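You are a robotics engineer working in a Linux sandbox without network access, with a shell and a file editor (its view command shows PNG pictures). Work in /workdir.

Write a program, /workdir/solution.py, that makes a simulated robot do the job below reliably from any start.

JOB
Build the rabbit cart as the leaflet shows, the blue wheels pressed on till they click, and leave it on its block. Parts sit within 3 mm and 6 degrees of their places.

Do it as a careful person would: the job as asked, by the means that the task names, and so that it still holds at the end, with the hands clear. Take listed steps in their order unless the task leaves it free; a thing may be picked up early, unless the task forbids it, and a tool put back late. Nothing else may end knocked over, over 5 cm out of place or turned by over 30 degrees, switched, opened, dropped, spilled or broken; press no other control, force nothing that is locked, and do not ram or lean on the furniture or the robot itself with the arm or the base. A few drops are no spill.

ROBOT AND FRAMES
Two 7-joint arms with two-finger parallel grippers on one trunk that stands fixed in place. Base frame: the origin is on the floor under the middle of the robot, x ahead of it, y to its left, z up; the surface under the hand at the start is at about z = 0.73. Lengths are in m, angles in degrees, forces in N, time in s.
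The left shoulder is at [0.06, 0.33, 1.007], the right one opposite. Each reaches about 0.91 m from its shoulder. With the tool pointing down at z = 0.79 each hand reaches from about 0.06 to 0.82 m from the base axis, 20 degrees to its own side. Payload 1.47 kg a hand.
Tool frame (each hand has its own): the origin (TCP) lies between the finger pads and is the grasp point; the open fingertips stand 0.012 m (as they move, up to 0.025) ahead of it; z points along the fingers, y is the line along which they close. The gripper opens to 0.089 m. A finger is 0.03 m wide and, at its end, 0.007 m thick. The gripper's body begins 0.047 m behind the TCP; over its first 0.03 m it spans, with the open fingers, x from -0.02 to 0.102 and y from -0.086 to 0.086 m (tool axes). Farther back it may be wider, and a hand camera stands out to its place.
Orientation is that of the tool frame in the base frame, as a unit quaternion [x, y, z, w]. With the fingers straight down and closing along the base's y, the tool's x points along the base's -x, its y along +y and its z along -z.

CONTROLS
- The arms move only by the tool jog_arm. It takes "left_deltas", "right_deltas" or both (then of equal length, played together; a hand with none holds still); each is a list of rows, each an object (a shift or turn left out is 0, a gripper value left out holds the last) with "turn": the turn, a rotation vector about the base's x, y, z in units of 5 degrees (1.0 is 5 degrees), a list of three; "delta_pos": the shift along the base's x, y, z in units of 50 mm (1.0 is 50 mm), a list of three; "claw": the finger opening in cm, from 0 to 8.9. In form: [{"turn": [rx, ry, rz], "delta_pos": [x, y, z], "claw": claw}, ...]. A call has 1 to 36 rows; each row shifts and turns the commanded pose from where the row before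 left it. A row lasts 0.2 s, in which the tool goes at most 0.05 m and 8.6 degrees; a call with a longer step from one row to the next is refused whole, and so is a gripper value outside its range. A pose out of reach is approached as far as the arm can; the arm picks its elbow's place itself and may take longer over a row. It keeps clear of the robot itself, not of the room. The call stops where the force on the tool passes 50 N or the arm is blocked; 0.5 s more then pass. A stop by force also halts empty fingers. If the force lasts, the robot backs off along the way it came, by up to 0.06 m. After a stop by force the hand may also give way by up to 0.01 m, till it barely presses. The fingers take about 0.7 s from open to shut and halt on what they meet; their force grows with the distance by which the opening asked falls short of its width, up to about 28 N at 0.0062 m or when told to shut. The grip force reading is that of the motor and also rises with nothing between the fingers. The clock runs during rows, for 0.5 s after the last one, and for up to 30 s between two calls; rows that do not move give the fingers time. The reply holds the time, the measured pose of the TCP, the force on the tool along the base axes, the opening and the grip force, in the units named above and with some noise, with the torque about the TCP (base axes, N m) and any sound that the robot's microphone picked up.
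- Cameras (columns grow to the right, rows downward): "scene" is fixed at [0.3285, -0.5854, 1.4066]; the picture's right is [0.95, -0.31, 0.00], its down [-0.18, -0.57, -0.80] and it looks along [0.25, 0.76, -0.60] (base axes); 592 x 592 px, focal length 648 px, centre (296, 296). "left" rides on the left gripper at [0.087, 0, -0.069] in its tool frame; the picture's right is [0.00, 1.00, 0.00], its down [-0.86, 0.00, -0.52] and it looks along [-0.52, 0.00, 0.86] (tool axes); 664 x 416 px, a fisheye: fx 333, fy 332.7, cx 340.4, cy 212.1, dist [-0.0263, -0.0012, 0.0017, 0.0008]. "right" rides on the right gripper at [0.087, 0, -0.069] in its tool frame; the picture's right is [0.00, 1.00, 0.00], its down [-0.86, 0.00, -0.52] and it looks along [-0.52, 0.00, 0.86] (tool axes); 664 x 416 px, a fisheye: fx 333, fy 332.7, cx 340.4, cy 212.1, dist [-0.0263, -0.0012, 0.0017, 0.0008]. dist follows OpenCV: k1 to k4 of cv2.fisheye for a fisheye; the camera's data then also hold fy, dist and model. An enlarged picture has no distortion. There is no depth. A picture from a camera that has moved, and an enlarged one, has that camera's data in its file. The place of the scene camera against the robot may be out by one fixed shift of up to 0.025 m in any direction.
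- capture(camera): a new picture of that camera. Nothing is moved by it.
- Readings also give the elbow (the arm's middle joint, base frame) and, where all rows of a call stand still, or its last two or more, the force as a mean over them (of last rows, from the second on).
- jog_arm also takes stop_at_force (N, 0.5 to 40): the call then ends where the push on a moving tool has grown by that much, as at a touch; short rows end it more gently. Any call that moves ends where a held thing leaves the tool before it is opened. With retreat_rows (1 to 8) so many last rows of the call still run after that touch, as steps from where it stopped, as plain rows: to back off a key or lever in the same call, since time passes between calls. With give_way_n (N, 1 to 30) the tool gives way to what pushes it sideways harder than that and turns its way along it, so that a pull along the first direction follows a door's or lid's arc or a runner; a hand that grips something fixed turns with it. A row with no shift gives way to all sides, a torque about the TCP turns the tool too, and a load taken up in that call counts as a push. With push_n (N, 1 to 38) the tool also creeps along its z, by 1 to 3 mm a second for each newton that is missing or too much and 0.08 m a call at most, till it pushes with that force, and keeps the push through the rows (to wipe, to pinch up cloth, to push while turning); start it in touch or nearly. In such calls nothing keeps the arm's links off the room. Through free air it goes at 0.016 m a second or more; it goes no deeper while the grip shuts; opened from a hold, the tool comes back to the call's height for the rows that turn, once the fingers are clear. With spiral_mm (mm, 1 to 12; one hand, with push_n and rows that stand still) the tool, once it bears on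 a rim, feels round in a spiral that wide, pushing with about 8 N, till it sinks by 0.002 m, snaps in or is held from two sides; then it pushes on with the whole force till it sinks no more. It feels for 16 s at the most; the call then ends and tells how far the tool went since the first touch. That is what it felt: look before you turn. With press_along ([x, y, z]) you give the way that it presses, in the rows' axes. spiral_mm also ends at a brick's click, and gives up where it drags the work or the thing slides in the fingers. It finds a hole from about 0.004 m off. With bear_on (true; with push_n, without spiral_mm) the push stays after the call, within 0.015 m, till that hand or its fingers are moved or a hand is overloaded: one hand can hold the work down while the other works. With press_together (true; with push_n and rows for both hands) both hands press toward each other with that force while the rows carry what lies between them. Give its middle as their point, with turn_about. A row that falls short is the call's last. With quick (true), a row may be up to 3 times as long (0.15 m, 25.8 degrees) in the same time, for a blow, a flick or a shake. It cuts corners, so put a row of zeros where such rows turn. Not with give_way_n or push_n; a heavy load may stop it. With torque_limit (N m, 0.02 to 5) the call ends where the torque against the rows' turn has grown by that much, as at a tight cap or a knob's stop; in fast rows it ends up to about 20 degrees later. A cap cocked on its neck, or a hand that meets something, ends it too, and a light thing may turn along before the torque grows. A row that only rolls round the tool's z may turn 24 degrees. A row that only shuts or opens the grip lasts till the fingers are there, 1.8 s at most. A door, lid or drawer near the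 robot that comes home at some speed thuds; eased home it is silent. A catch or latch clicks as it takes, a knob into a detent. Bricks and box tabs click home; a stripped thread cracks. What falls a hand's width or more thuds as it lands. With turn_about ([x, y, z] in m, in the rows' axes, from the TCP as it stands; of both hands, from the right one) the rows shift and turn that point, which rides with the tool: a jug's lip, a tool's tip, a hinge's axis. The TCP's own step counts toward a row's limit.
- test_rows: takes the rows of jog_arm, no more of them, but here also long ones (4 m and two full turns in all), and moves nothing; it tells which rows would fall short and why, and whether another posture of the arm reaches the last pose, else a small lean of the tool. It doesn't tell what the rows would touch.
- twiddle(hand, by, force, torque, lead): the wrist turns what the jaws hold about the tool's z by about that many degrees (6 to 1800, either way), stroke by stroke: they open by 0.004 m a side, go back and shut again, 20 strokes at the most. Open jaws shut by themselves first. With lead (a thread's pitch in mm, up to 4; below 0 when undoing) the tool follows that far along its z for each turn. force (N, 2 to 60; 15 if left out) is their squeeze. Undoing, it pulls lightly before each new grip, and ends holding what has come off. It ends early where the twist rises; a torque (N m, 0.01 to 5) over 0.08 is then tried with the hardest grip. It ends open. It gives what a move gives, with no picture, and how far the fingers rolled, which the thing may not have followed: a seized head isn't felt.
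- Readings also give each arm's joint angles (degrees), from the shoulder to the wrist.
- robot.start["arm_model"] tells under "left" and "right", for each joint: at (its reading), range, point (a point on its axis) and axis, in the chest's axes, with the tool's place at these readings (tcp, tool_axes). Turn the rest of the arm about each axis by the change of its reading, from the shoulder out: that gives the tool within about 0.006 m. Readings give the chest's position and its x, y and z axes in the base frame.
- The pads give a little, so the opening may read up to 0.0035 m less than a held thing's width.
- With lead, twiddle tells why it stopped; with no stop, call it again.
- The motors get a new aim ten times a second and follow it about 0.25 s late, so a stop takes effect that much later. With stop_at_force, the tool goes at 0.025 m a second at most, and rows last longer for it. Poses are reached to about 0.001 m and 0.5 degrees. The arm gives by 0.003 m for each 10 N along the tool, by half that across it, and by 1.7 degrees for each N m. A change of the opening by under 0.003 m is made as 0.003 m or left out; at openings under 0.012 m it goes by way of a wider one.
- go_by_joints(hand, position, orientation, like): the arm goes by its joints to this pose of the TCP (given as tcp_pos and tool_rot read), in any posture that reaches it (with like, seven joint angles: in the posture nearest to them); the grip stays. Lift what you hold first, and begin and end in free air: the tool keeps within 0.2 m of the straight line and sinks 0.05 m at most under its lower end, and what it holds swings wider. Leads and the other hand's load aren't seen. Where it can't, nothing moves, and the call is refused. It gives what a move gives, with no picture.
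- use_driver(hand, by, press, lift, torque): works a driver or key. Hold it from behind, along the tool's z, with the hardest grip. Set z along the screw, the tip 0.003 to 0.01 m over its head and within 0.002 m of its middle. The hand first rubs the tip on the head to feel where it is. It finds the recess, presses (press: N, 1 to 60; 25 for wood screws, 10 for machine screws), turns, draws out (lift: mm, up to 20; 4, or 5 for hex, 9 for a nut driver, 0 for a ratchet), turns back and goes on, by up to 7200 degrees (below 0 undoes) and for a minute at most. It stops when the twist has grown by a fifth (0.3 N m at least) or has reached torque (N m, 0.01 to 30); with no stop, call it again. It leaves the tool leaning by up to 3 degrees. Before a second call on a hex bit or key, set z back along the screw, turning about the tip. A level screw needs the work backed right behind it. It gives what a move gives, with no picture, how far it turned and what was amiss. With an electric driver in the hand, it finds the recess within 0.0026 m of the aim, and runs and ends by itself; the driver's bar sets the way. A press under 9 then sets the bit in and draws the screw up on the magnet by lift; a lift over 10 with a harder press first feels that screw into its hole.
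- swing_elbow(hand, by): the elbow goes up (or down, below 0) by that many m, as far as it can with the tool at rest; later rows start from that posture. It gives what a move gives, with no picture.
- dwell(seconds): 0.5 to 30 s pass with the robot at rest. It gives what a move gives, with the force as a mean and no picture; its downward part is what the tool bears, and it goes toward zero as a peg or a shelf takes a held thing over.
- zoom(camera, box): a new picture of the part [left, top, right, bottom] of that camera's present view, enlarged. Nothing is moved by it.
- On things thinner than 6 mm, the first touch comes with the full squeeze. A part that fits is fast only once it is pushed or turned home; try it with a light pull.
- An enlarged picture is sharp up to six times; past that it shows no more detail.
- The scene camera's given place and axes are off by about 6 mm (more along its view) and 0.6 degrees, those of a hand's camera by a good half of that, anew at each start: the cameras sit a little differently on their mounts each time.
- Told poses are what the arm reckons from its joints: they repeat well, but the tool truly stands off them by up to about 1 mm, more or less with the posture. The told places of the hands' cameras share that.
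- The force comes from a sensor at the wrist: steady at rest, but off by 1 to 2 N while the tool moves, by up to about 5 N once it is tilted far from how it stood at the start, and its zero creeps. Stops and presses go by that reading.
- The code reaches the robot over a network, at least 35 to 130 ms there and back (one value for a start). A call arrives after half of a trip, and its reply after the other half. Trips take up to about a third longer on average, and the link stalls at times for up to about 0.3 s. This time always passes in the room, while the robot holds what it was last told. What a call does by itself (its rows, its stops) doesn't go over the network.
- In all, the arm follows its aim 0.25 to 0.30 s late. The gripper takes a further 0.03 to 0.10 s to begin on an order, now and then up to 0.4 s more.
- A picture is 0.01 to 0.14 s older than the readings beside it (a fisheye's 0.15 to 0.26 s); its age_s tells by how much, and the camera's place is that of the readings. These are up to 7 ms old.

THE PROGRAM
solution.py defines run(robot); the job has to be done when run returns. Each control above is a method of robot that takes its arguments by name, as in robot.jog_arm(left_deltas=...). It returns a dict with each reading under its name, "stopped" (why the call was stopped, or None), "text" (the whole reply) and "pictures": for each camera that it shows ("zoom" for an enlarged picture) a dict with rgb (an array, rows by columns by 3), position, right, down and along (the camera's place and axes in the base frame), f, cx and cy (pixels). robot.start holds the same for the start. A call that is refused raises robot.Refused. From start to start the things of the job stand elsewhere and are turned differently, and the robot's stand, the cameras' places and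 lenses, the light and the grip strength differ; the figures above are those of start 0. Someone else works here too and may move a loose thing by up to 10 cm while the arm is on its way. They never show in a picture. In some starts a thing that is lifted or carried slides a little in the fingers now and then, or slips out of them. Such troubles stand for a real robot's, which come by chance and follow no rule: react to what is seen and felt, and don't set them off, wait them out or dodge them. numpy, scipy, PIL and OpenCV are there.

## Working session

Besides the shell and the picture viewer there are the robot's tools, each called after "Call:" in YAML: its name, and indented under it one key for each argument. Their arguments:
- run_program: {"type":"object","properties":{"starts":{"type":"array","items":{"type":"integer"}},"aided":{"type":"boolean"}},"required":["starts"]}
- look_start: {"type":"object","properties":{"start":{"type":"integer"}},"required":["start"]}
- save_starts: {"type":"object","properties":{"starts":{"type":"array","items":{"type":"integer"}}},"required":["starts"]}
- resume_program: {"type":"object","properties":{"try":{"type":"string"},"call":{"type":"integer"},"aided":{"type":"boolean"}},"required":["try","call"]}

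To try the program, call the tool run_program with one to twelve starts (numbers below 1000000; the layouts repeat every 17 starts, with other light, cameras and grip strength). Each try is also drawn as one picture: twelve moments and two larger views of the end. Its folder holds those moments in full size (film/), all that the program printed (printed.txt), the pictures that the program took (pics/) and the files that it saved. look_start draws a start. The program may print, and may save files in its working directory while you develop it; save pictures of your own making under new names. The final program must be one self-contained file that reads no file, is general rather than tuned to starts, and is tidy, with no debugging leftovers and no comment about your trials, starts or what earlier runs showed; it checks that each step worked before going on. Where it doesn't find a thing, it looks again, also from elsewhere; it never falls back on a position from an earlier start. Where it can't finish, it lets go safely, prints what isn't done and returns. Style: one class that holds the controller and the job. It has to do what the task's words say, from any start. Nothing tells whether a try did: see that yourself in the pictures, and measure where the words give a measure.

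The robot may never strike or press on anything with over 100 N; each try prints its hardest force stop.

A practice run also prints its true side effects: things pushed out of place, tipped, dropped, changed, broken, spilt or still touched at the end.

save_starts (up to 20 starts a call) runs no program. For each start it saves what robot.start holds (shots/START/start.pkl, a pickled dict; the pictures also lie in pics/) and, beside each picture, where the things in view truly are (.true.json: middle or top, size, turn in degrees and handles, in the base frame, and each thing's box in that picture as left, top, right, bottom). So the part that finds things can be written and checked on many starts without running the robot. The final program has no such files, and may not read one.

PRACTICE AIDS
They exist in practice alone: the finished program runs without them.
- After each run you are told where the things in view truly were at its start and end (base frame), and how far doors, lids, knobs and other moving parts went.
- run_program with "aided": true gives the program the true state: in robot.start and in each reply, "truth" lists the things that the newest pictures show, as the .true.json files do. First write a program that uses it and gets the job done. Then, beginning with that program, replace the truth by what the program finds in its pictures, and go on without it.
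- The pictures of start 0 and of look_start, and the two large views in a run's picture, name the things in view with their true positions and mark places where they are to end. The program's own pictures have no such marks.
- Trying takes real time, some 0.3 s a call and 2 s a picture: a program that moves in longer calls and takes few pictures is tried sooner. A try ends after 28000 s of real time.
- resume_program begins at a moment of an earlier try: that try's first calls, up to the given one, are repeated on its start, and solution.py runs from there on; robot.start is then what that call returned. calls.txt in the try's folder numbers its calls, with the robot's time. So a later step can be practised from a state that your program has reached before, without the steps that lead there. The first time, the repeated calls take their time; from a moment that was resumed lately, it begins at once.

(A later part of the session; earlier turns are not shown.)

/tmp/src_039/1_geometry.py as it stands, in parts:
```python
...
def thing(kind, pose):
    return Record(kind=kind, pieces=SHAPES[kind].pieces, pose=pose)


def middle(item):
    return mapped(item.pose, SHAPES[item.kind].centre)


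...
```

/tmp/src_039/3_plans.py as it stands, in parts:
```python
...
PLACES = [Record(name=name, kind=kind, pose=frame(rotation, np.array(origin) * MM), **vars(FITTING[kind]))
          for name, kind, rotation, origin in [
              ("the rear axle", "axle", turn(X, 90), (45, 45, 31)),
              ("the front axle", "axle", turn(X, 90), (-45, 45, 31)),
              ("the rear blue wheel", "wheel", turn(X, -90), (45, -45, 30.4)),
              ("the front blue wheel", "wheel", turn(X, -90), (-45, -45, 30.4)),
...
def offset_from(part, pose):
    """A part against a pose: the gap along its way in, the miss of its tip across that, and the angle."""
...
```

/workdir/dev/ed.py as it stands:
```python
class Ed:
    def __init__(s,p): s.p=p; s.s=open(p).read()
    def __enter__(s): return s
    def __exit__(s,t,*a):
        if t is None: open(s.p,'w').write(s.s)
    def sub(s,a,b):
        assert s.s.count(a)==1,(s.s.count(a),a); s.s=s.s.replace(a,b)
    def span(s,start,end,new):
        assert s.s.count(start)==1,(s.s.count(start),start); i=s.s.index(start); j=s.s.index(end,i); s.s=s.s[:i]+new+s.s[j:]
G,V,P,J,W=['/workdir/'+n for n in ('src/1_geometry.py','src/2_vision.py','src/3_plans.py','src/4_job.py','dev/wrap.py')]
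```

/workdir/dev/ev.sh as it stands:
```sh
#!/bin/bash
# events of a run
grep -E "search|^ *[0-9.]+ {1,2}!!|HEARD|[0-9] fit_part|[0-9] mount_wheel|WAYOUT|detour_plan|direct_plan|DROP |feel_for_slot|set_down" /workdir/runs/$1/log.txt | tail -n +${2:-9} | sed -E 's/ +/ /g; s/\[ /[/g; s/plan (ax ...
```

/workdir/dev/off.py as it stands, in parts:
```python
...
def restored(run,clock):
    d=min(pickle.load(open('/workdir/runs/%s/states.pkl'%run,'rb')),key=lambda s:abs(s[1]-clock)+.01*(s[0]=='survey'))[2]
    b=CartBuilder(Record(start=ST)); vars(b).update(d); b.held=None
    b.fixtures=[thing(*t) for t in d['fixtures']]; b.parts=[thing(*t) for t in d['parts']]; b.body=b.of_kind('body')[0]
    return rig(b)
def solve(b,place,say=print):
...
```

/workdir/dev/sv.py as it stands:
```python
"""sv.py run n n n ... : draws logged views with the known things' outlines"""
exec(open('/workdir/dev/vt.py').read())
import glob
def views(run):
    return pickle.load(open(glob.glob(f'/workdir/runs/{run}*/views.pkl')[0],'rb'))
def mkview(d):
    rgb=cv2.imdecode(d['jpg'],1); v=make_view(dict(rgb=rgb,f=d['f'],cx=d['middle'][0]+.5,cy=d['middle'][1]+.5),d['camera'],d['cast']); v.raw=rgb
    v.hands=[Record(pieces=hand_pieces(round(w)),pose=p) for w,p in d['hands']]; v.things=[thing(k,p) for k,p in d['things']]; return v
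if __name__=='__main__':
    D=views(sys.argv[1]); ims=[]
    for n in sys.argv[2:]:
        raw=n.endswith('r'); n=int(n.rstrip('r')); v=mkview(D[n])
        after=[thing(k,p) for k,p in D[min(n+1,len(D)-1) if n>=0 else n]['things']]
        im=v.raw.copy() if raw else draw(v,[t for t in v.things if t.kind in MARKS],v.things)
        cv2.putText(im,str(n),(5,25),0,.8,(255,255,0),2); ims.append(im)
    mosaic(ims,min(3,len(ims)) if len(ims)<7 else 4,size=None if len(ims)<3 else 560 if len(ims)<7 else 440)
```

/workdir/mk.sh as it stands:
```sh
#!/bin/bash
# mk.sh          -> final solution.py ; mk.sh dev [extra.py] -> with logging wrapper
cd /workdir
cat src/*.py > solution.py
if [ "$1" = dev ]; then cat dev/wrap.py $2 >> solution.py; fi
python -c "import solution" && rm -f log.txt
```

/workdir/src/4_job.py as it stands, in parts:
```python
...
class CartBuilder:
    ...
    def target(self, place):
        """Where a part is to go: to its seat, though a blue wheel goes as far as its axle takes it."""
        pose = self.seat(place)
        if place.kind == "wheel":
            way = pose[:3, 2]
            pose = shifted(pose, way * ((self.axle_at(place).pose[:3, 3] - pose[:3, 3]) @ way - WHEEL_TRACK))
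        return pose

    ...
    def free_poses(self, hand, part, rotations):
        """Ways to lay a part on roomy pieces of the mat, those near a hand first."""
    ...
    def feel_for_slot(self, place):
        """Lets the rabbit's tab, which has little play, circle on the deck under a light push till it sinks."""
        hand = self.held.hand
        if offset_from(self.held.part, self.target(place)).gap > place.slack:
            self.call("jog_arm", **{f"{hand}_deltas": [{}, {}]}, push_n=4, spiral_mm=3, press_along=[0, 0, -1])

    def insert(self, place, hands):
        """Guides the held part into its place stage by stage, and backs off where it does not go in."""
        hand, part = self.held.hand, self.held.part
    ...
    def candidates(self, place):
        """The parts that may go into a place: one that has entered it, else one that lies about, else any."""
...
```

```bash
cd /workdir; cat > /tmp/a.py <<'E'
__name__='x'
exec(open('/workdir/dev/off.py').read())
for c in (275.2,497.4):
    b=restored('039_start5',c); place=PLACES[2]; print(c)
    part=b.candidates(place)[0]
    print([tuple((middle(thing('wheel',p))[:2]*1000).round()) for p in b.free_poses('right',part,[np.eye(3)])])
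    solve(b,place)
E
python /tmp/a.py | sed 's/np.float64//g'
```

```text
275.2
[((-10.0), (-150.0)), ((20.0), (-120.0)), ((50.0), (-150.0)), ((-25.0), (-105.0)), ((80.0), (-120.0)), ((-10.0), (120.0)), ((-25.0), (165.0)), ((35.0), (120.0))]
   detour right wheel (0, 1, 180) cost 1.1 pad [-9.  0. 18.] tool [-48. -96.  24.] (h10 l0,-0) -> (h-70 l0,-0) goal [ -10. -150.    6.] z[-0. -0.  1.] out [0. 0. 0.] 14.9s 16
   detour right wheel (1, 1, 230) cost 9.9 pad [-12.   0.  19.] tool [ -15. -146.   28.] (h-40 l-32,-39) -> (h-90 l40,-0) goal [  20. -120.   26.] z[-0. -1.  0.] out [0. 0. 0.] 15.8s 30
   direct right wheel (0, 1, 300) cost 3.2 pad [ 9.  0. 18.] tool [  20. -103.   37.] (h-90 l-30,0) -> (h90 l30,-0) goal [ 93. -46.  30.] z[ 0.  1. -0.] out [0. 0. 0.] 0.4s 3
497.4
[((-10.0), (-150.0)), ((20.0), (-120.0)), ((50.0), (-150.0)), ((-25.0), (-105.0)), ((80.0), (-120.0)), ((-10.0), (120.0)), ((-25.0), (165.0)), ((35.0), (120.0))]
   detour right wheel (0, 1, 230) cost 5.8 pad [-12.   0.  19.] tool [  53. -112.   27.] (h110 l48,17) -> (h-90 l40,-0) goal [  20. -120.   26.] z[-0. -1.  0.] out [0. 0. 0.] 11.0s 26
   direct right wheel (0, 1, 300) cost 3.2 pad [ 9.  0. 18.] tool [  20. -103.   37.] (h-90 l-30,0) -> (h90 l30,-0) goal [ 93. -46.  30.] z[ 0.  1. -0.] out [0. 0. 0.] 0.4s 3
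```

```bash
cd /workdir; awk '$1>=1072 && $1<=1136' runs/039_start5/log.txt | grep -E "watch_entry|=line_up|stopped|=claw|feel|!!" | cut -c1-190 | sed -E 's/ +/ /g'; echo; awk '$1>=1262 && $1<=1281' runs/039_start5/log.txt | grep -E "fit rabbit|stopped|=claw|feel|!!" | cut -c1-170 | sed -E 's/ +/ /g'; echo;  awk '$1>=972 && $1<=997' runs/039_start2/log.txt | grep -E "fit carrot|stopped|=claw|feel|!!" | cut -c1-170 | sed -E 's/ +/ /g'; dev/ev.sh 039_start9 9 | awk '/fit_part the rabbit/{f=1} f' | head -12 | cut -c1-180
```

```text
1072.3 =claw right 14 13.6 0.0s
1077.8 =claw left 31.62144999773445 32.0 0.0s
1085.5 =feel True e [ 0.1 -0.1 0. ] [-0.2 0.1 -0.1] F [-0.3 1. -0.8] 0.0s
1086.7 =claw left 0 21.6 0.0s
1097.9 =feel True e [ 0.5 -0.2 -0.1] [-0.3 0.1 -0.1] F [-0.3 0.7 -1.1] 0.0s
1097.9 =watch_entry {'gap': 65.05, 'miss': 0.82, 'angle': 0.69} grip [43.4 20.8 78. ] [-42.7 -10.3 -36.7] body [48.2 -0.8 0.2] z[-0.1 0.1 57.3] x[57.3 -0.2 0.1] 1.7s
1103.0 =feel True e [-1. -0.2 -0.6] [ 0.1 -0.1 -0.3] F [-0.1 1.4 -1. ] 0.0s
1112.8 =watch_entry {'gap': 24.54, 'miss': 0.68, 'angle': 0.36} grip [43. 20.4 78.8] [-42.9 -9.9 -36.7] body [48.4 -0.4 -0. ] z[-0.1 0. 57.3] x[57.3 -0.1 0.1] 1.3s
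1112.8 =line_up 24 {'gap': 24.54, 'miss': 0.68, 'angle': 0.36} 1.4s
1115.5 stopped: stopped in row 3 (left hand): the force on the tool changed by as much as was asked; the c
1115.5 =feel False e [ 0.3 -0.1 19.9] [0. 0. 0.] F [-0.2 0.8 0.1] STOP 0.0s
1115.5 feel_for_slot the rabbit
1132.8 =watch_entry {'gap': 19.63, 'miss': 2.95, 'angle': 3.23} grip [41.1 25. 75.7] [-43.2 -13.1 -35.3] body [49.4 -0. -0.5] z[-0.1 -0.2 57.3] x[57.3 0.1 0.1] 1.9s
1135.3 !! insert the rabbit slipped out of the fingers
1135.3 !! fit_part the rabbit slipped out of the fingers

1262.8 =claw left 78.72151748205141 78.8 0.0s
1269.8 =feel True e [-0.1 0.3 -0.4] [ 0.1 -0. 0.2] F [-0.5 -0. -0.5] 0.0s
1269.8 fit rabbit agree 0.63/484 d [-0. 0. 0.3] [-0.6 -0.2 -0.1]
1269.8 fit rabbit agree 0.63/482 d [-0. 0. 0.3] [-0.6 -0.2 -0.1]
1275.0 =feel True e [ 0.3 -0.4 0.1] [ 0.1 -0. 0.2] F [-0.6 0.3 -0.6] 0.0s
1276.5 =claw left 0 69.6 0.0s
1280.3 !! travel the rabbit slipped out of the fingers
1280.3 !! set_down the rabbit slipped out of the fingers
1280.3 !! choose the rabbit slipped out of the fingers
1280.3 !! fit_part the rabbit slipped out of the fingers

 972.4 =claw right 14 13.6 0.0s
 977.1 =claw right 24.0 23.5 0.0s
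 983.7 fit carrot agree 0.89/96 d [-0. -0.2 -2.1] [-2. -0. -0.]
 988.8 =feel True e [-0.7 0. -0.8] [ 0.3 -0.1 -0.2] F [-0.8 -0.2 -1.1] 0.0s
 991.3 =claw right 0 12.8 0.0s
 996.4 !! travel the carrot slipped out of the fingers
 996.4 !! insert the carrot slipped out of the fingers
 996.4 !! fit_part the carrot slipped out of the fingers
 409.6 fit_part the rabbit
 409.6 =direct_plan right plan rabbit (0, -1, 200) cost 0.3 pad [-17.7 0. 57.5] tool [-107.9 -194.8 59.9] (h-0 l0,-20) -> (h-0 l0,-20) goal rabbit [14. 0.1 49.9] z[0. -0.1 57.3] x[
 430.1 DROP rabbit 7 15
 434.2 !! fit_part the rabbit slipped out of the fingers
 466.4 search rabbit rabbit [-51. -103.8 2.6] z[-0.2 57.3 0.3] x[57.3 0.2 -0. ]
 466.4 fit_part the rabbit
 466.4 =direct_plan None None goal None
 466.4 =detour_plan right plan rabbit (2, 1, 270) cost 7.3 pad [-0. 0. 23.5] tool [-51. -103.9 26.1] (h90 l0,0) -> (h0 l0,0) goal rabbit [-56.4 -149.1 2.6] z[57.3 -0. 0. ] x[-0. -5
 498.6 set_down [-56.4 -149.1 2.6](h-90 l-0,-90)
 502.8 !! set_down the rabbit slipped out of the fingers
 502.8 !! fit_part the rabbit slipped out of the fingers
 524.6 search rabbit rabbit [-80.2 -158.5 4.2] z[57.1 4.4 -0.9] x[4.3 -57.1 -2.3]
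```

```bash
cd /workdir; python - <<'E'
exec(open('/workdir/dev/ed.py').read())
with Ed(J) as e:
    e.sub('''        """Lets the rabbit's tab, which has little play, circle on the deck under a light push till it sinks."""
        hand = self.held.hand
        if offset_from(self.held.part, self.target(place)).gap > place.slack:
''','''        """Lets the rabbit's tab, which has little play, circle on the deck under a light push till it sinks.

        Only a grip on the rabbit's faces is firm enough for that.
        """
        hand = self.held.hand
        if self.held.width < 8 and offset_from(self.held.part, self.target(place)).gap > place.slack:
''')
E
./mk.sh dev; rm -rf /tmp/src_040; cp -r src /tmp/src_040; awk 'length>120{print FILENAME": "FNR}' src/*.py
```

```text
src/4_job.py: 20
```

Call:
run_program:
  starts: [61,103,107,109,111,113,114,116,118,121]

```text
start 61: the program ran to its end; ended at 466 s after 324 calls; force stops 0; side effects: none; picture: runs/040_start61/film.png
truly, at the start (base frame, m): red wheel axle middle [0.41, 0.105, 0.775], turned 90.0 degrees; wooden carrot middle [0.5, -0.34, 0.787], turned -90.0 degrees; red wheel axle middle [0.41, -0.04, 0.775], turned 90.0 degrees; wooden carrot middle [0.575, -0.34, 0.787], turned -90.0 degrees; rabbit driver middle [0.411, -0.295, 0.796], turned -90.0 degrees; blue wheel middle [0.41, -0.161, 0.775], turned -64.0 degrees; blue wheel middle [0.41, -0.226, 0.775], turned -64.0 degrees; cart body middle [0.56, -0.1, 0.798], turned -90.0 degrees; cart board middle [0.515, -0.1, 0.757], turned -90.0 degrees
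truly, at the end (base frame, m): red wheel axle middle [0.514, -0.098, 0.78], turned -169.0 degrees; wooden carrot middle [0.597, -0.115, 0.833], turned -90.0 degrees; red wheel axle middle [0.604, -0.099, 0.78], turned -169.0 degrees; wooden carrot middle [0.597, -0.085, 0.833], turned -90.0 degrees; rabbit driver middle [0.53, -0.099, 0.846], turned -91.0 degrees; blue wheel middle [0.603, -0.145, 0.78], turned 179.0 degrees; blue wheel middle [0.514, -0.144, 0.78], turned 0.0 degrees; cart body middle [0.559, -0.1, 0.798], turned -91.0 degrees; cart board middle [0.514, -0.1, 0.757], turned -90.0 degrees; cart leaflet middle [0.839, 0.002, 0.863], turned -80.0 degrees
The rabbit cart is built.
clock 466.0 cpu 86 wall 801 looks 80 MB 294

start 103: the program ran to its end; ended at 540 s after 363 calls; force stops 0; side effects: none; picture: runs/040_start103/film.png
truly, at the start (base frame, m): red wheel axle middle [0.51, 0.105, 0.775], turned 90.0 degrees; wooden carrot middle [0.6, -0.34, 0.787], turned -90.0 degrees; red wheel axle middle [0.51, -0.04, 0.775], turned 90.0 degrees; wooden carrot middle [0.675, -0.34, 0.787], turned -90.0 degrees; rabbit driver middle [0.511, -0.295, 0.796], turned -90.0 degrees; blue wheel middle [0.51, -0.161, 0.775], turned -64.0 degrees; blue wheel middle [0.51, -0.226, 0.775], turned -64.0 degrees; cart body middle [0.66, -0.1, 0.798], turned -90.0 degrees
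truly, at the end (base frame, m): red wheel axle middle [0.617, -0.099, 0.78], turned -176.0 degrees; wooden carrot middle [0.7, -0.115, 0.833], turned -80.0 degrees; red wheel axle middle [0.707, -0.098, 0.78], turned -173.0 degrees; wooden carrot middle [0.7, -0.085, 0.833], turned -100.0 degrees; rabbit driver middle [0.632, -0.1, 0.846], turned -90.0 degrees; blue wheel middle [0.707, -0.144, 0.78], turned 1.0 degrees; blue wheel middle [0.617, -0.145, 0.78], turned 0.0 degrees; cart body middle [0.662, -0.1, 0.798], turned -90.0 degrees; cart board middle [0.615, -0.1, 0.757], turned -90.0 degrees
Mishap: the wheel has slid too far in the fingers.
The rabbit cart is built.
clock 540.2 cpu 101 wall 914 looks 87 MB 286

start 107: the program ran to its end; ended at 542 s after 381 calls; force stops 0; side effects: none; picture: runs/040_start107/film.png
truly, at the start (base frame, m): red wheel axle middle [0.51, 0.205, 0.775], turned 90.0 degrees; wooden carrot middle [0.6, -0.24, 0.787], turned -90.0 degrees; red wheel axle middle [0.51, 0.06, 0.775], turned 90.0 degrees; wooden carrot middle [0.675, -0.24, 0.787], turned -90.0 degrees; rabbit driver middle [0.511, -0.195, 0.796], turned -90.0 degrees; blue wheel middle [0.51, -0.061, 0.775], turned -64.0 degrees; blue wheel middle [0.51, -0.126, 0.775], turned -64.0 degrees; cart body middle [0.66, 0.0, 0.798], turned -90.0 degrees; cart board middle [0.615, 0.0, 0.757], turned -90.0 degrees
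truly, at the end (base frame, m): red wheel axle middle [0.614, 0.002, 0.78], turned -165.0 degrees; wooden carrot middle [0.697, -0.014, 0.833], turned -80.0 degrees; red wheel axle middle [0.705, 0.002, 0.78], turned -176.0 degrees; wooden carrot middle [0.697, 0.016, 0.833], turned -100.0 degrees; rabbit driver middle [0.63, 0.0, 0.846], turned -88.0 degrees; blue wheel middle [0.705, -0.044, 0.78], turned -180.0 degrees; blue wheel middle [0.615, -0.044, 0.78], turned -179.0 degrees; cart body middle [0.659, 0.0, 0.798], turned -89.0 degrees; cart board middle [0.615, 0.0, 0.757], turned -90.0 degrees
Mishap: the rabbit slipped out of the fingers.
The rabbit cart is built.
clock 542.2 cpu 101 wall 910 looks 84 MB 307

start 109: the program ran to its end; ended at 474 s after 331 calls; force stops 0; side effects: none; picture: runs/040_start109/film.png
truly, at the start (base frame, m): red wheel axle middle [0.51, 0.155, 0.775], turned 90.0 degrees; wooden carrot middle [0.6, -0.29, 0.787], turned -90.0 degrees; red wheel axle middle [0.51, 0.01, 0.775], turned 90.0 degrees; wooden carrot middle [0.675, -0.29, 0.787], turned -90.0 degrees; rabbit driver middle [0.511, -0.245, 0.796], turned -90.0 degrees; blue wheel middle [0.51, -0.111, 0.775], turned -64.0 degrees; blue wheel middle [0.51, -0.176, 0.775], turned -64.0 degrees; cart body middle [0.66, -0.05, 0.798], turned -90.0 degrees; cart board middle [0.615, -0.05, 0.757], turned -90.0 degrees
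truly, at the end (base frame, m): red wheel axle middle [0.616, -0.048, 0.78], turned -179.0 degrees; wooden carrot middle [0.699, -0.064, 0.833], turned -90.0 degrees; red wheel axle middle [0.706, -0.049, 0.78], turned 179.0 degrees; wooden carrot middle [0.699, -0.035, 0.833], turned -100.0 degrees; rabbit driver middle [0.632, -0.049, 0.846], turned -90.0 degrees; blue wheel middle [0.706, -0.095, 0.78], turned 0.0 degrees; blue wheel middle [0.616, -0.094, 0.78], turned -180.0 degrees; cart body middle [0.661, -0.049, 0.798], turned -90.0 degrees; cart board middle [0.615, -0.05, 0.757], turned -90.0 degrees
The rabbit cart is built.
clock 474.3 cpu 85 wall 824 looks 79 MB 284

start 111: the program ran to its end; ended at 487 s after 342 calls; force stops 0; side effects: none; picture: runs/040_start111/film.png
truly, at the start (base frame, m): red wheel axle middle [0.41, 0.205, 0.775], turned 90.0 degrees; wooden carrot middle [0.5, -0.24, 0.787], turned -90.0 degrees; red wheel axle middle [0.41, 0.06, 0.775], turned 90.0 degrees; wooden carrot middle [0.575, -0.24, 0.787], turned -90.0 degrees; rabbit driver middle [0.411, -0.195, 0.796], turned -90.0 degrees; blue wheel middle [0.41, -0.061, 0.775], turned -64.0 degrees; blue wheel middle [0.41, -0.126, 0.775], turned -64.0 degrees; cart body middle [0.56, 0.0, 0.798], turned -90.0 degrees; cart board middle [0.515, 0.0, 0.757], turned -90.0 degrees
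truly, at the end (base frame, m): red wheel axle middle [0.515, 0.001, 0.78], turned -178.0 degrees; wooden carrot middle [0.598, -0.015, 0.833], turned -90.0 degrees; red wheel axle middle [0.604, 0.001, 0.78], turned -177.0 degrees; wooden carrot middle [0.598, 0.014, 0.833], turned -100.0 degrees; rabbit driver middle [0.53, 0.0, 0.846], turned -90.0 degrees; blue wheel middle [0.604, -0.045, 0.78], turned 0.0 degrees; blue wheel middle [0.515, -0.045, 0.78], turned 179.0 degrees; cart body middle [0.56, 0.0, 0.798], turned -90.0 degrees; cart board middle [0.515, 0.0, 0.757], turned -90.0 degrees
The rabbit cart is built.
clock 486.5 cpu 89 wall 877 looks 84 MB 289

start 113: the program ran to its end; ended at 589 s after 392 calls; force stops 1, the hardest at 50 N; side effects: none; picture: runs/040_start113/film.png
truly, at the start (base frame, m): red wheel axle middle [0.41, 0.155, 0.775], turned 90.0 degrees; wooden carrot middle [0.5, -0.29, 0.787], turned -90.0 degrees; red wheel axle middle [0.41, 0.01, 0.775], turned 90.0 degrees; wooden carrot middle [0.575, -0.29, 0.787], turned -90.0 degrees; rabbit driver middle [0.411, -0.245, 0.796], turned -90.0 degrees; blue wheel middle [0.41, -0.111, 0.775], turned -64.0 degrees; blue wheel middle [0.41, -0.176, 0.775], turned -64.0 degrees; cart body middle [0.56, -0.05, 0.798], turned -90.0 degrees; cart board middle [0.515, -0.05, 0.757], turned -90.0 degrees
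truly, at the end (base frame, m): red wheel axle middle [0.516, -0.049, 0.78], turned -169.0 degrees; wooden carrot middle [0.599, -0.065, 0.833], turned -80.0 degrees; red wheel axle middle [0.605, -0.048, 0.78], turned -171.0 degrees; wooden carrot middle [0.598, -0.035, 0.833], turned -100.0 degrees; rabbit driver middle [0.531, -0.05, 0.846], turned -89.0 degrees; blue wheel middle [0.606, -0.094, 0.78], turned -180.0 degrees; blue wheel middle [0.516, -0.095, 0.78], turned 2.0 degrees; cart body middle [0.56, -0.05, 0.798], turned -89.0 degrees; cart board middle [0.515, -0.05, 0.757], turned -90.0 degrees
Mishap: the rabbit is not where it was expected.
The rabbit cart is built.
clock 588.9 cpu 131 wall 984 looks 108 MB 578

start 114: the program ran to its end; ended at 512 s after 355 calls; force stops 0; side effects: none; picture: runs/040_start114/film.png
truly, at the start (base frame, m): red wheel axle middle [0.51, 0.255, 0.775], turned 90.0 degrees; wooden carrot middle [0.6, -0.19, 0.787], turned -90.0 degrees; red wheel axle middle [0.51, 0.11, 0.775], turned 90.0 degrees; wooden carrot middle [0.675, -0.19, 0.787], turned -90.0 degrees; rabbit driver middle [0.511, -0.145, 0.796], turned -90.0 degrees; blue wheel middle [0.51, -0.011, 0.775], turned -64.0 degrees; blue wheel middle [0.51, -0.076, 0.775], turned -64.0 degrees; cart body middle [0.66, 0.05, 0.798], turned -90.0 degrees; cart board middle [0.615, 0.05, 0.757], turned -90.0 degrees
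truly, at the end (base frame, m): red wheel axle middle [0.616, 0.051, 0.78], turned -173.0 degrees; wooden carrot middle [0.699, 0.035, 0.833], turned -90.0 degrees; red wheel axle middle [0.705, 0.052, 0.78], turned -173.0 degrees; wooden carrot middle [0.699, 0.065, 0.833], turned -100.0 degrees; rabbit driver middle [0.631, 0.05, 0.846], turned -89.0 degrees; blue wheel middle [0.705, 0.006, 0.78], turned 176.0 degrees; blue wheel middle [0.616, 0.005, 0.78], turned 0.0 degrees; cart body middle [0.66, 0.05, 0.798], turned -90.0 degrees; cart board middle [0.615, 0.05, 0.757], turned -90.0 degrees; cart leaflet middle [0.926, 0.131, 0.863], turned -97.0 degrees
The rabbit cart is built.
clock 512.3 cpu 95 wall 940 looks 96 MB 303

start 116: the program ran to its end; ended at 480 s after 328 calls; force stops 0; side effects: none; picture: runs/040_start116/film.png
truly, at the start (base frame, m): red wheel axle middle [0.46, 0.155, 0.775], turned 90.0 degrees; wooden carrot middle [0.55, -0.29, 0.787], turned -90.0 degrees; red wheel axle middle [0.46, 0.01, 0.775], turned 90.0 degrees; wooden carrot middle [0.625, -0.29, 0.787], turned -90.0 degrees; rabbit driver middle [0.461, -0.245, 0.796], turned -90.0 degrees; blue wheel middle [0.46, -0.111, 0.775], turned -64.0 degrees; blue wheel middle [0.46, -0.176, 0.775], turned -64.0 degrees; cart body middle [0.61, -0.05, 0.798], turned -90.0 degrees; cart board middle [0.565, -0.05, 0.757], turned -90.0 degrees
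truly, at the end (base frame, m): red wheel axle middle [0.565, -0.048, 0.78], turned -171.0 degrees; wooden carrot middle [0.649, -0.064, 0.833], turned -90.0 degrees; red wheel axle middle [0.655, -0.048, 0.78], turned -174.0 degrees; wooden carrot middle [0.648, -0.035, 0.833], turned -100.0 degrees; rabbit driver middle [0.581, -0.05, 0.846], turned -90.0 degrees; blue wheel middle [0.656, -0.094, 0.78], turned 1.0 degrees; blue wheel middle [0.566, -0.094, 0.78], turned -180.0 degrees; cart body middle [0.61, -0.05, 0.798], turned -90.0 degrees; cart board middle [0.565, -0.05, 0.757], turned -90.0 degrees
The rabbit cart is built.
clock 480.1 cpu 86 wall 855 looks 78 MB 295

start 118: the program ran to its end; ended at 473 s after 334 calls; force stops 0; side effects: none; picture: runs/040_start118/film.png
truly, at the start (base frame, m): red wheel axle middle [0.46, 0.255, 0.775], turned 90.0 degrees; wooden carrot middle [0.55, -0.19, 0.787], turned -90.0 degrees; red wheel axle middle [0.46, 0.11, 0.775], turned 90.0 degrees; wooden carrot middle [0.625, -0.19, 0.787], turned -90.0 degrees; rabbit driver middle [0.461, -0.145, 0.796], turned -90.0 degrees; blue wheel middle [0.46, -0.011, 0.775], turned -64.0 degrees; blue wheel middle [0.46, -0.076, 0.775], turned -64.0 degrees; cart body middle [0.61, 0.05, 0.798], turned -90.0 degrees; cart board middle [0.565, 0.05, 0.757], turned -90.0 degrees
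truly, at the end (base frame, m): red wheel axle middle [0.566, 0.052, 0.78], turned -179.0 degrees; wooden carrot middle [0.648, 0.035, 0.833], turned -90.0 degrees; red wheel axle middle [0.655, 0.051, 0.78], turned 179.0 degrees; wooden carrot middle [0.648, 0.065, 0.833], turned -90.0 degrees; rabbit driver middle [0.581, 0.051, 0.846], turned -91.0 degrees; blue wheel middle [0.655, 0.005, 0.78], turned 180.0 degrees; blue wheel middle [0.566, 0.006, 0.78], turned 0.0 degrees; cart body middle [0.61, 0.051, 0.798], turned -90.0 degrees; cart board middle [0.565, 0.05, 0.757], turned -90.0 degrees
The rabbit cart is built.
clock 473.2 cpu 88 wall 831 looks 80 MB 285

start 121: the program ran to its end; ended at 520 s after 380 calls; force stops 0; side effects: none; picture: runs/040_start121/film.png
truly, at the start (base frame, m): red wheel axle middle [0.61, 0.205, 0.775], turned 90.0 degrees; wooden carrot middle [0.7, -0.24, 0.787], turned -90.0 degrees; red wheel axle middle [0.61, 0.06, 0.775], turned 90.0 degrees; wooden carrot middle [0.775, -0.24, 0.787], turned -90.0 degrees; rabbit driver middle [0.611, -0.195, 0.796], turned -90.0 degrees; blue wheel middle [0.61, -0.061, 0.775], turned -64.0 degrees; blue wheel middle [0.61, -0.126, 0.775], turned -64.0 degrees; cart body middle [0.76, 0.0, 0.798], turned -90.0 degrees
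truly, at the end (base frame, m): red wheel axle middle [0.715, 0.001, 0.78], turned 179.0 degrees; wooden carrot middle [0.798, -0.015, 0.833], turned -90.0 degrees; red wheel axle middle [0.805, 0.001, 0.78], turned -176.0 degrees; wooden carrot middle [0.798, 0.015, 0.833], turned -110.0 degrees; rabbit driver middle [0.73, 0.001, 0.846], turned -91.0 degrees; blue wheel middle [0.804, -0.045, 0.78], turned -1.0 degrees; blue wheel middle [0.714, -0.045, 0.78], turned 0.0 degrees; cart body middle [0.759, 0.0, 0.798], turned -91.0 degrees; cart board middle [0.715, 0.0, 0.757], turned -90.0 degrees
The rabbit cart is built.
clock 520.3 cpu 96 wall 913 looks 94 MB 293
```

```bash
cd /workdir; grep -n -i "stopped:" runs/040_start113/log.txt | cut -c1-170; awk '/fit_part the rabbit/{f=1} f' runs/040_start113/log.txt | grep -vE "look#|unreach" | cut -c1-200 | sed -E 's/ +/ /g' | head -64
```

```text
206: 184.5    stopped: stopped in row 5 (right hand): the force on the tool changed by as much as was asked; the 
233: 192.2    stopped: stopped in row 5 (right hand): the force on the tool changed by as much as was asked; the 
259: 200.2    stopped: stopped in row 6 (right hand): the force on the tool changed by as much as was asked; the 
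414: 335.1    stopped: stopped in row 1 (right hand): the force on the tool passed its limit at 50 N (the reading
 317.3 fit_part the rabbit
 317.3 choose the rabbit
 317.3 =direct_plan right plan rabbit (0, -1, 200) cost 0.3 pad [-17.7 0. 57.5] tool [-107.9 -194.8 59.8] (h-0 l0,-20) -> (h1 l0,-20) goal rabbit [15.5 0.1 50. ] z[ 0. -0.1 57.3] x[57.3 0.6
 319.7 =travel left [ 15.3 160.1 110. ](h-90 l-60,-0) e [-0.3 -0.1 -0.5] [-0.3 -0. 0. ] F [-2.6 -0.7 -3. ] 0.0s
 319.7 pick plan rabbit (0, -1, 200) cost 0.3 pad [-17.7 0. 57.5] tool [-107.9 -194.8 59.8] (h-0 l0,-20) -> (h1 l0,-20)
 321.1 =claw right 24.0 24.0 0.0s
 329.5 =feel True e [ 0.5 0.6 -0.4] [ 0. -0.1 -0.3] F [ 0. 0. -0.2] 0.0s
 329.5 =travel right [-107.9 -194.8 104.8](h-0 l0,-20) e [ 0.5 0.6 -0.4] [ 0. -0.1 -0.3] F [ 0. 0. -0.2] 0.1s
 329.5 fit rabbit agree 0.74/253 d [ 0.2 -0.6 0. ] [-0.4 -0.1 0.7]
 334.1 =feel True e [0.1 0.4 0.4] [-0.1 0. -0.2] F [ 0.1 -0.1 -0.6] 0.0s
 334.1 =settle e [0.1 0.4 0.4] [-0.1 0. -0.2] F [ 0.1 -0.1 -0.6] 0.0s
 335.1 stopped: stopped in row 1 (right hand): the force on the tool passed its limit at 50 N (the reading
 335.1 =claw right 0 4.8 0.0s
 335.1 insert the rabbit ('left', 'right')
 335.1 lift
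 342.4 =feel True e [ 0.3 -0.6 0.3] [ 0.2 -0.2 -0. ] F [ 0.1 -0.1 -0.1] 0.0s
 342.4 =travel right [ 12.7 0.2 176.6](h-0 l0,-20) e [ 0.3 -0.6 0.3] [ 0.2 -0.2 -0. ] F [ 0.1 -0.1 -0.1] 0.2s
 342.4 fit body agree 0.80/1057 d [ 0.2 0. -0.1] [-0.1 -0.1 -0.1]
 342.4 fit rabbit agree 0.22/281 d [ 0.6 -0.3 0.2] [-0.4 -0.9 -0.2]
 342.4 fit rabbit agree 0.12/249 d [-0.9 3.4 4.3] [4.6 3.7 2.1]
 342.4 search rabbit near None 3.6s
 342.4 !! watch_entry the rabbit is not where it was expected
 342.4 !! insert the rabbit is not where it was expected
 342.4 !! fit_part the rabbit is not where it was expected
 342.4 make_safe
 342.4 put_aside
 342.4 set_down [ -10.8 -149.8 0. ](h-68 l-149,100)
 357.2 =feel True e [-0.1 0.2 -1.9] [ 0. -0. -0.] F [ 0.1 -0.4 -0.2] 0.0s
 357.2 =travel right [ -13.8 -149.8 75.6](h-0 l0,-20) e [-0.1 0.2 -1.9] [ 0. -0. -0.] F [ 0.1 -0.4 -0.2] 0.1s
 357.2 fit rabbit agree 0.17/228 d [ 0.3 -0. -0. ] [-0.1 -0.6 -0.1]
 357.2 fit rabbit agree 0.08/220 d [ 1.2 -0. -0.3] [-0. -2.3 -0. ]
 357.2 search rabbit near None 1.0s
 357.2 !! set_down the rabbit is not where it was expected
 357.2 !! put_aside the rabbit is not where it was expected
 357.2 let_go
 360.1 =claw right 13.8 14.0 0.0s
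 362.3 park left
 364.9 =travel left [-50. 330. 180.](h-90 l-50,-0) e [-0.3 0.5 0.5] [ 0.1 -0.2 0.3] F [-2.4 -0.2 -2.4] 0.0s
 367.0 =claw left 14 14.0 0.0s
 367.0 park right
 372.4 =travel right [ -50. -330. 180.](h90 l50,-0) e [ 0.6 -0.3 0.2] [ 0.3 0.1 -0.1] F [ 0. 0.5 -0.2] 0.0s
 377.0 park left
 379.5 =travel left [-50. 330. 180.](h-90 l-50,-0) e [-0.2 -0.1 0.1] [ 0.2 -0.3 -0. ] F [-2.5 -0.1 -2.5] 0.0s
 383.9 park right
 386.6 =travel right [ -50. -330. 180.](h90 l50,-0) e [-0. -0.4 0.1] [ 0.2 -0.1 0.3] F [ 0.2 0.4 -0.1] 0.0s
 387.4 fit body agree 0.80/916 d [ 0.1 -0. -0.1] [0. 0. 0.]
 387.4 fit axle agree 0.97/101 d [0. 0. 0.1] [ 0.1 0. -0.2]
 387.4 fit axle agree 1.00/110 d [-0.1 0. 0.1] [0. 0.1 0.1]
 387.4 fit wheel agree 0.98/102 d [-0.1 -0. 0.2] [ 0.1 -0. 0.3]
 387.4 fit wheel agree 1.00/109 d [-0.2 -0. 0.2] [0.1 0. 0.2]
 387.4 fit carrot agree 0.88/74 d [0.1 0.1 0.1] [ 0.2 -0.2 -0. ]
 387.4 fit carrot agree 0.79/62 d [ 0. 0.1 -0.1] [ 0.1 -0.1 -0. ]
 387.4 fit rabbit agree 0.00/325 d [0. 0. 0.] [0. 0. 0.]
 387.4 fit rabbit agree 0.02/328 d [-0.1 -0.2 0.1] [-2. 0.8 -0.7]
 387.4 fit rabbit agree 0.00/325 d [0. 0. 0.] [0. 0. 0.]
 387.4 fit rabbit agree 0.02/328 d [-0.1 -0.2 0.1] [-2. 0.8 -0.7]
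 387.4 search rabbit None 4.5s
 408.0 park left
 410.9 =travel left [-50. 330. 180.](h-90 l-50,-0) e [ 0.2 -0.4 0.6] [-0. 0.2 0.4] F [-2.4 -0.5 -2.2] 0.0s
 425.5 park right
 428.6 =travel right [ -50. -330. 180.](h90 l50,-0) e [-1.1 -0.4 0.3] [-0.2 -0.1 -0.5] F [ 0.1 0.6 -0.1] 0.0s
 429.6 search rabbit rabbit [-107.7 -194.3 -0.1] z[ 0.1 -0.3 57.3] x[57.3 -0.2 -0.1] 18.1s
 429.6 =survey 
 body [45.7 0.5 -0.2] z[ 0. -0.1 57.3] x[57.3 0.5 -0. ] 
```

```bash
cd /workdir; dev/ev.sh 040_start103 9 | sed -n 5,20p | cut -c1-170; echo; dev/ev.sh 040_start107 9 | awk '/fit_part the rabbit/{f=1} f' | head -8 | cut -c1-170
```

```text
 152.1 mount_wheel the rear blue wheel
 152.1 =direct_plan right plan wheel (0, 1, 300) cost 1.9 pad [9.5 0. 17.7] tool [-104.8 -78. 36.2] (h90 l30,-0) -> (h90 l30,-0) goal wheel [89.9 -46.1 30.7] z[0.3 57.3 0
 184.1 search wheel near wheel [89.1 -89.2 30.6] z[-0.5 -51.5 25.2] x
 184.1 !! mount_wheel the wheel has slid too far in the fingers
 184.1 set_down [-10. -150. 25.6](h71 l-116,1)
 223.2 search wheel wheel [-10.2 -146.8 26. ] z[0.2 57.3 0.7] x
 223.2 mount_wheel the rear blue wheel
 223.2 =direct_plan right plan wheel (0, 1, 300) cost 1.9 pad [9.5 0. 17.7] tool [-10.3 -164. 36.3] (h90 l31,-0) -> (h90 l30,-0) goal wheel [89.6 -46.6 30.2] z[0.4 57.3 -
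 292.7 HEARD snap
 308.9 mount_wheel the front blue wheel
 308.9 =direct_plan right plan wheel (0, 1, 290) cost 2.7 pad [9.5 0. 17.7] tool [-104.9 -140.8 39. ] (h89 l19,-0) -> (h90 l20,-0) goal wheel [-0.5 -45.7 30.3] z[0.3 57.3
 376.3 HEARD snap
 392.4 fit_part the rabbit
 392.4 =direct_plan right plan rabbit (0, -1, 200) cost 0.3 pad [-17.7 0. 57.5] tool [-107.9 -194.8 59.8] (h-0 l0,-20) -> (h1 l0,-20) goal rabbit [15. -0.4 49.9] z[0. -0.
 418.8 search rabbit near rabbit [16.3 -1.1 99.7] z[-0.3 -0.2 57.3] x[57.3 0.7 0.3]
 428.8 feel_for_slot the rabbit

 330.9 fit_part the rabbit
 330.9 =direct_plan right plan rabbit (0, -1, 200) cost 0.3 pad [-17.7 0. 57.5] tool [-108. -194.8 60. ] (h-0 l0,-20) -> (h1 l0,-20) goal rabbit [14.5 -0.3 50.1] z[0.1 -0
 354.6 !! fit_part the rabbit slipped out of the fingers
 385.6 search rabbit rabbit [-89.1 -164.5 12.4] z[-4.4 57.1 0.6] x[56.8 4.4 -6.4]
 385.6 fit_part the rabbit
 385.6 =direct_plan right plan rabbit (1, 1, 240) cost 15.8 pad [-60.9 21.5 60.8] tool [-100.3 -79.9 36.2] (h86 l-30,9) -> (h85 l60,7) goal rabbit [14.8 -0.2 49.8] z[-0. 
 436.2 fit_part the first carrot
 436.2 =direct_plan right plan carrot (0, 1, 210) cost 1.0 pad [-24. 0. 52.8] tool [57.4 -244.5 57.5] (h60 l26,-15) -> (h50 l23,-19) goal carrot [82.3 15.8 47.9] z[-0. -0
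```

```bash
cd /workdir; ls runs/040_start113; grep -E " 33[3-9]\.[0-9] s" runs/040_start113/calls.txt; grep -n "look#" runs/040_start113/log.txt | awk '$2>=329 && $2<=358' | cut -c1-80;  grep -E "=claw right 0" runs/0{34,38,40}*/log.txt | awk '$NF!="" && $(NF-1)>3 && $(NF-1)<7 {print $1,$(NF-1)}' | sed 's/runs\///; s/\/log.txt://' | cut -c1-18 | tr '\n' ';'
```

```text
calls.txt
film
film.png
log.txt
pics
printed.txt
solution.py
states.pkl
views.pkl
243 334.1 s jog_arm
244 335.1 s jog_arm
245 336.9 s jog_arm
410: 329.5   look#59 right f529 located [0.3 0.9 0.3]
420: 342.4    look#60 left f532 located [-0.1  0.1 -0.5]
421: 342.4    look#61 right f382 located [-0.   0.2 -0. ]
434: 357.2    look#62 right f414 located [ 0.2 -0.  -0. ]
034_start35 4.8;034_start36 5.1000;034_start37 4.7;034_start40 5.3;034_start44 4.8;034_start45 4.8;034_start46 5.1000;034_start50 5.3;038_start51 5.1999;038_start53 5.3;038_start54 5.1000;038_start57 4.8;038_start59 4.8;038_start61 5.1999;038_start61 5.1999;038_start64 4.8;038_start66 4.8;040_start103 5.3;040_start107 4.7;040_start109 4.8;040_start111 5.100;040_start113 4.8;040_start113 4.8;040_start114 4.7;040_start116 4.7;040_start118 4.8;040_start121 4.8;040_start61 5.1999;
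```

```bash
cd /workdir; python dev/sv.py 040_start113 59 60 61; cat > /tmp/probe.py <<'E'
import numpy as np
def run(robot):
    print(robot.start['text'])
    r = robot.jog_arm(right_deltas=[{"claw": 0}, {}]); print(r['text'])
    r = robot.dwell(seconds=1); print(r['text'][:900])
E
cp /tmp/probe.py solution.py
```

```text
(no output)
```

View /workdir/pics/m1.png

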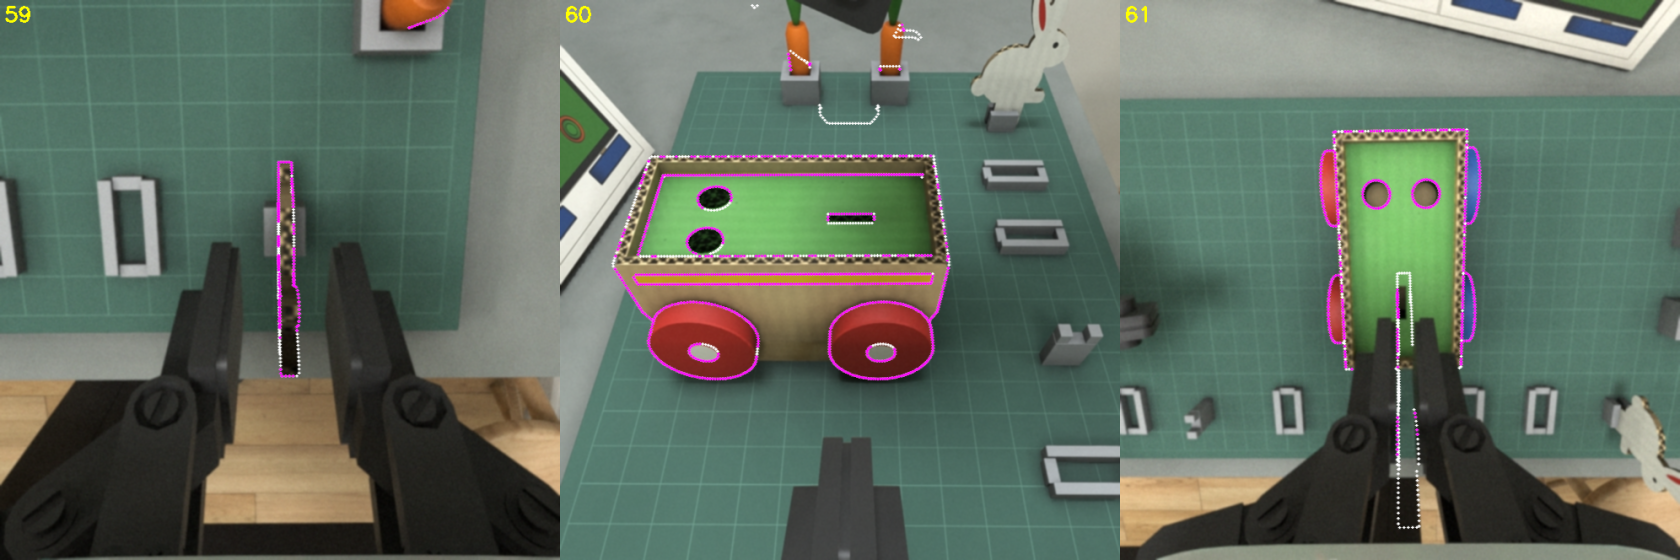

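Call:
resume_program:
  try: "040_start113"
  call: 243

```text
start 113: the program ran to its end; ended at 337 s after 2 calls; force stops 1, the hardest at 50 N; side effects: cart rabbit is still touched; picture: runs/041_start113/film.png
truly, at the start (base frame, m): red wheel axle middle [0.41, 0.155, 0.775], turned 90.0 degrees; wooden carrot middle [0.5, -0.29, 0.787], turned -90.0 degrees; red wheel axle middle [0.41, 0.01, 0.775], turned 90.0 degrees; wooden carrot middle [0.575, -0.29, 0.787], turned -90.0 degrees; rabbit driver middle [0.411, -0.245, 0.796], turned -90.0 degrees; blue wheel middle [0.41, -0.111, 0.775], turned -64.0 degrees; blue wheel middle [0.41, -0.176, 0.775], turned -64.0 degrees; cart body middle [0.56, -0.05, 0.798], turned -90.0 degrees; cart board middle [0.515, -0.05, 0.757], turned -90.0 degrees
truly, at the end (base frame, m): red wheel axle middle [0.516, -0.048, 0.78], turned -79.0 degrees; wooden carrot middle [0.5, -0.29, 0.787], turned -90.0 degrees; red wheel axle middle [0.605, -0.048, 0.78], turned -76.0 degrees; wooden carrot middle [0.575, -0.29, 0.787], turned -90.0 degrees; rabbit driver middle [0.41, -0.245, 0.797], turned -91.0 degrees; blue wheel middle [0.606, -0.094, 0.78], turned 180.0 degrees; blue wheel middle [0.516, -0.094, 0.78], turned 2.0 degrees; cart body middle [0.56, -0.05, 0.798], turned -90.0 degrees; cart board middle [0.515, -0.05, 0.757], turned -90.0 degrees; cart leaflet middle [0.836, -0.048, 0.863], turned -102.0 degrees
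2, -96.0, 124.4, -55.0, 44.3, -54.8]
left_elbow: [0.2091, 0.5831, 0.9599]
right_tcp_pos: [0.4058, -0.2454, 0.8094]
right_tool_rot: [0.985, -0.004, 0.171, -0.001]
right_force: [0.1, -0.1, -0.6]
right_mean force: [0.12, 0.0, -0.6]
right_wrist_torque: [0.0, 0.01, -0.02]
right_width: 0.024
right_gripper_force: 0.0
right_joint angles: [-28.8, -13.7, 54.1, 166.0, 30.7, 4.8, -3.4]
right_elbow: [0.0459, -0.2741, 1.2989]
right joints allow a turn about the tool's z of: [80.0, -220.0]
chest position: [-0.0, 0.0002, 1.0071]
chest axes: [[1.0, 0.0, 0.0], [0.0, 1.0, 0.0], [0.0, 0.0, 1.0]]
clock: 335.1
left_tcp_pos: [0.5296, 0.1094, 0.8599]
left_tool_rot: [-0.611, 0.611, -0.355, -0.355]
left_force: [-2.8, -0.8, -3.0]
left_mean force: [-2.68, -0.64, -2.95]
left_wrist_torque: [-0.34, -0.2, 0.35]
left_width: 0.0
left_gripper_force: 23.0
left_joint angles: [110.3, -98.2, -96.0, 124.4, -55.0, 44.3, -54.8]
left_elbow: [0.2091, 0.5831, 0.9599]
right_tcp_pos: [0.4059, -0.2454, 0.8095]
right_tool_rot: [0.985, -0.004, 0.171, -0.001]
right_force: [0.2, 0.0, -0.6]
right_mean force: [-1.04, -0.18, 1.04]
right_wrist_torque: [-0.01, 0.03, -0.02]
right_width: 0.0052
right_gripper_force: 26.6
right_joint angles: [-28.8, -13.7, 54.1, 166.0, 30.7, 4.8, -3.4]
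right_elbow: [0.0459, -0.2741, 1.2989]
right joints allow a turn about the tool's z of: [90.0, -220.0]
chest position: [-0.0001, 0.0002, 1.0071]
chest axes: [[1.0, 0.0, 0.0001], [0.0, 1.0, 0.0], [-0.0001, 0.0, 1.0]]
stops so far: 1, the hardest at 50 N
stopped in row 1 (right hand): the force on the tool passed its limit at 50 N (the readings are from after the stop); the commanded pose is now the measured one
clock: 336.6
left_tcp_pos: [0.5297, 0.1094, 0.8599]
left_tool_rot: [-0.611, 0.611, -0.355, -0.355]
left_force: [-2.9, -0.5, -2.9]
left_mean force: [-2.8, -0.66, -2.98]
left_wrist_torque: [-0.36, -0.2, 0.36]
left_width: 0.0
left_gripper_force: 22.6
left_joint angles: [110.3, -98.2, -96.0, 124.4, -55.0, 44.3, -54.8]
left_elbow: [0.2091, 0.5831, 0.9599]
right_tcp_pos: [0.4059, -0.2454, 0.8094]
right_tool_rot: [0.985, -0.004, 0.171, -0.001]
right_force: [0.2, 0.1, -0.5]
right_mean force: [0.18, 0.03, -0.56]
right_wrist_torque: [-0.03, 0.03, -0.02]
right_width: 0.0052
right_gripper_force: 27.2
right_joint angles: [-28.8, -13.7, 54.1, 166.0, 30.7, 4.8, -3.4]
right_elbow: [0.0459, -0.2741, 1.2989]
chest position: [-0.0, 0.0002, 1.0071]
chest axes: [[1.0, 0.0, 0.0], [0.0, 1.0, 0.0], [0.0, 0.0, 1.0]]
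stops so far: 1, the hardest at 50 N
```

```bash
cd /workdir; cat > solution.py <<'E'
import numpy as np
def run(robot):
    rng = np.random.default_rng(0)
    for name, seq in (('staged', [1.6, 1.0, .7, .4, 0]), ('fast', [0]), ('two', [.8, 0])):
        out = []; at = np.zeros(3)
        for k in range(16):
            r = robot.jog_arm(right_deltas=[{"claw": c} for c in seq] + [{}])
            t0 = r['clock']; m = np.array(r['right_mean force']); f = np.array(r['right_force'])
            out.append('%s%.1f/%.1f/w%.1f' % ('STOP' if r['stopped'] else '', np.linalg.norm(m - f), np.linalg.norm(f), r['right_width'] * 1000))
            new = rng.normal(0, .0007, 3) * (k < 15)
            r = robot.jog_arm(right_deltas=[{"claw": 2.4}, {"delta_pos": ((new - at + (0, 0, .004)) / .05).tolist()}, {}, {"delta_pos": [0, 0, -.08]}, {}, {}]); at = new
        print(name, ' '.join(out), r['right_tcp_pos'], r['clock'])
E
```

```text
(no output)
```

Call:
resume_program:
  try: "040_start113"
  call: 243

```text
start 113: the program ran to its end; ended at 525 s after 96 calls; force stops 1, the hardest at 50 N; side effects: none; picture: runs/042_start113/film.png
truly, at the start (base frame, m): red wheel axle middle [0.41, 0.155, 0.775], turned 90.0 degrees; wooden carrot middle [0.5, -0.29, 0.787], turned -90.0 degrees; red wheel axle middle [0.41, 0.01, 0.775], turned 90.0 degrees; wooden carrot middle [0.575, -0.29, 0.787], turned -90.0 degrees; rabbit driver middle [0.411, -0.245, 0.796], turned -90.0 degrees; blue wheel middle [0.41, -0.111, 0.775], turned -64.0 degrees; blue wheel middle [0.41, -0.176, 0.775], turned -64.0 degrees; cart body middle [0.56, -0.05, 0.798], turned -90.0 degrees; cart board middle [0.515, -0.05, 0.757], turned -90.0 degrees
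truly, at the end (base frame, m): red wheel axle middle [0.516, -0.048, 0.78], turned -77.0 degrees; wooden carrot middle [0.5, -0.29, 0.787], turned -90.0 degrees; red wheel axle middle [0.605, -0.048, 0.78], turned -75.0 degrees; wooden carrot middle [0.575, -0.29, 0.787], turned -90.0 degrees; rabbit driver middle [0.41, -0.245, 0.796], turned -90.0 degrees; blue wheel middle [0.606, -0.094, 0.78], turned 180.0 degrees; blue wheel middle [0.516, -0.094, 0.78], turned 2.0 degrees; cart body middle [0.56, -0.05, 0.798], turned -90.0 degrees; cart board middle [0.515, -0.05, 0.757], turned -90.0 degrees; cart leaflet middle [0.836, -0.048, 0.863], turned -102.0 degrees
staged 0.2/0.4/w4.8 0.1/0.2/w4.8 0.1/0.2/w4.8 0.2/0.2/w4.8 0.4/0.7/w4.8 0.2/0.4/w4.8 0.1/0.5/w4.8 0.1/0.2/w4.8 0.2/0.5/w4.8 0.2/0.5/w4.8 0.1/0.2/w4.8 0.1/0.1/w4.8 0.2/0.4/w4.8 0.1/0.5/w4.8 0.5/1.1/w4.8 0.1/0.2/w4.8 [0.4063, -0.2457, 0.8099] 416.4
fast 0.2/0.5/w4.8 0.2/0.4/w5.2 STOP3.4/0.4/w5.2 0.1/0.4/w4.8 0.6/1.6/w5.2 0.8/2.5/w4.8 0.1/0.4/w5.2 0.5/1.4/w4.8 0.1/0.5/w5.2 0.2/0.6/w4.8 0.1/0.4/w4.8 0.5/2.0/w4.8 0.3/1.0/w4.8 0.1/0.4/w5.2 0.8/1.6/w4.8 0.1/0.4/w5.2 [0.4061, -0.2463, 0.8094] 467.6
two 0.2/0.2/w4.8 0.2/0.1/w5.2 0.1/0.6/w5.2 0.4/0.9/w4.8 0.3/0.7/w4.8 0.1/0.4/w5.2 0.1/0.4/w4.8 0.7/1.7/w4.8 0.2/0.5/w5.2 0.2/0.4/w4.8 0.1/0.6/w4.8 0.1/0.4/w4.8 0.3/0.6/w4.8 0.1/0.4/w4.8 0.2/0.6/w4.8 0.3/0.6/w4.8 [0.4063, -0.2456, 0.8092] 524.7
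```

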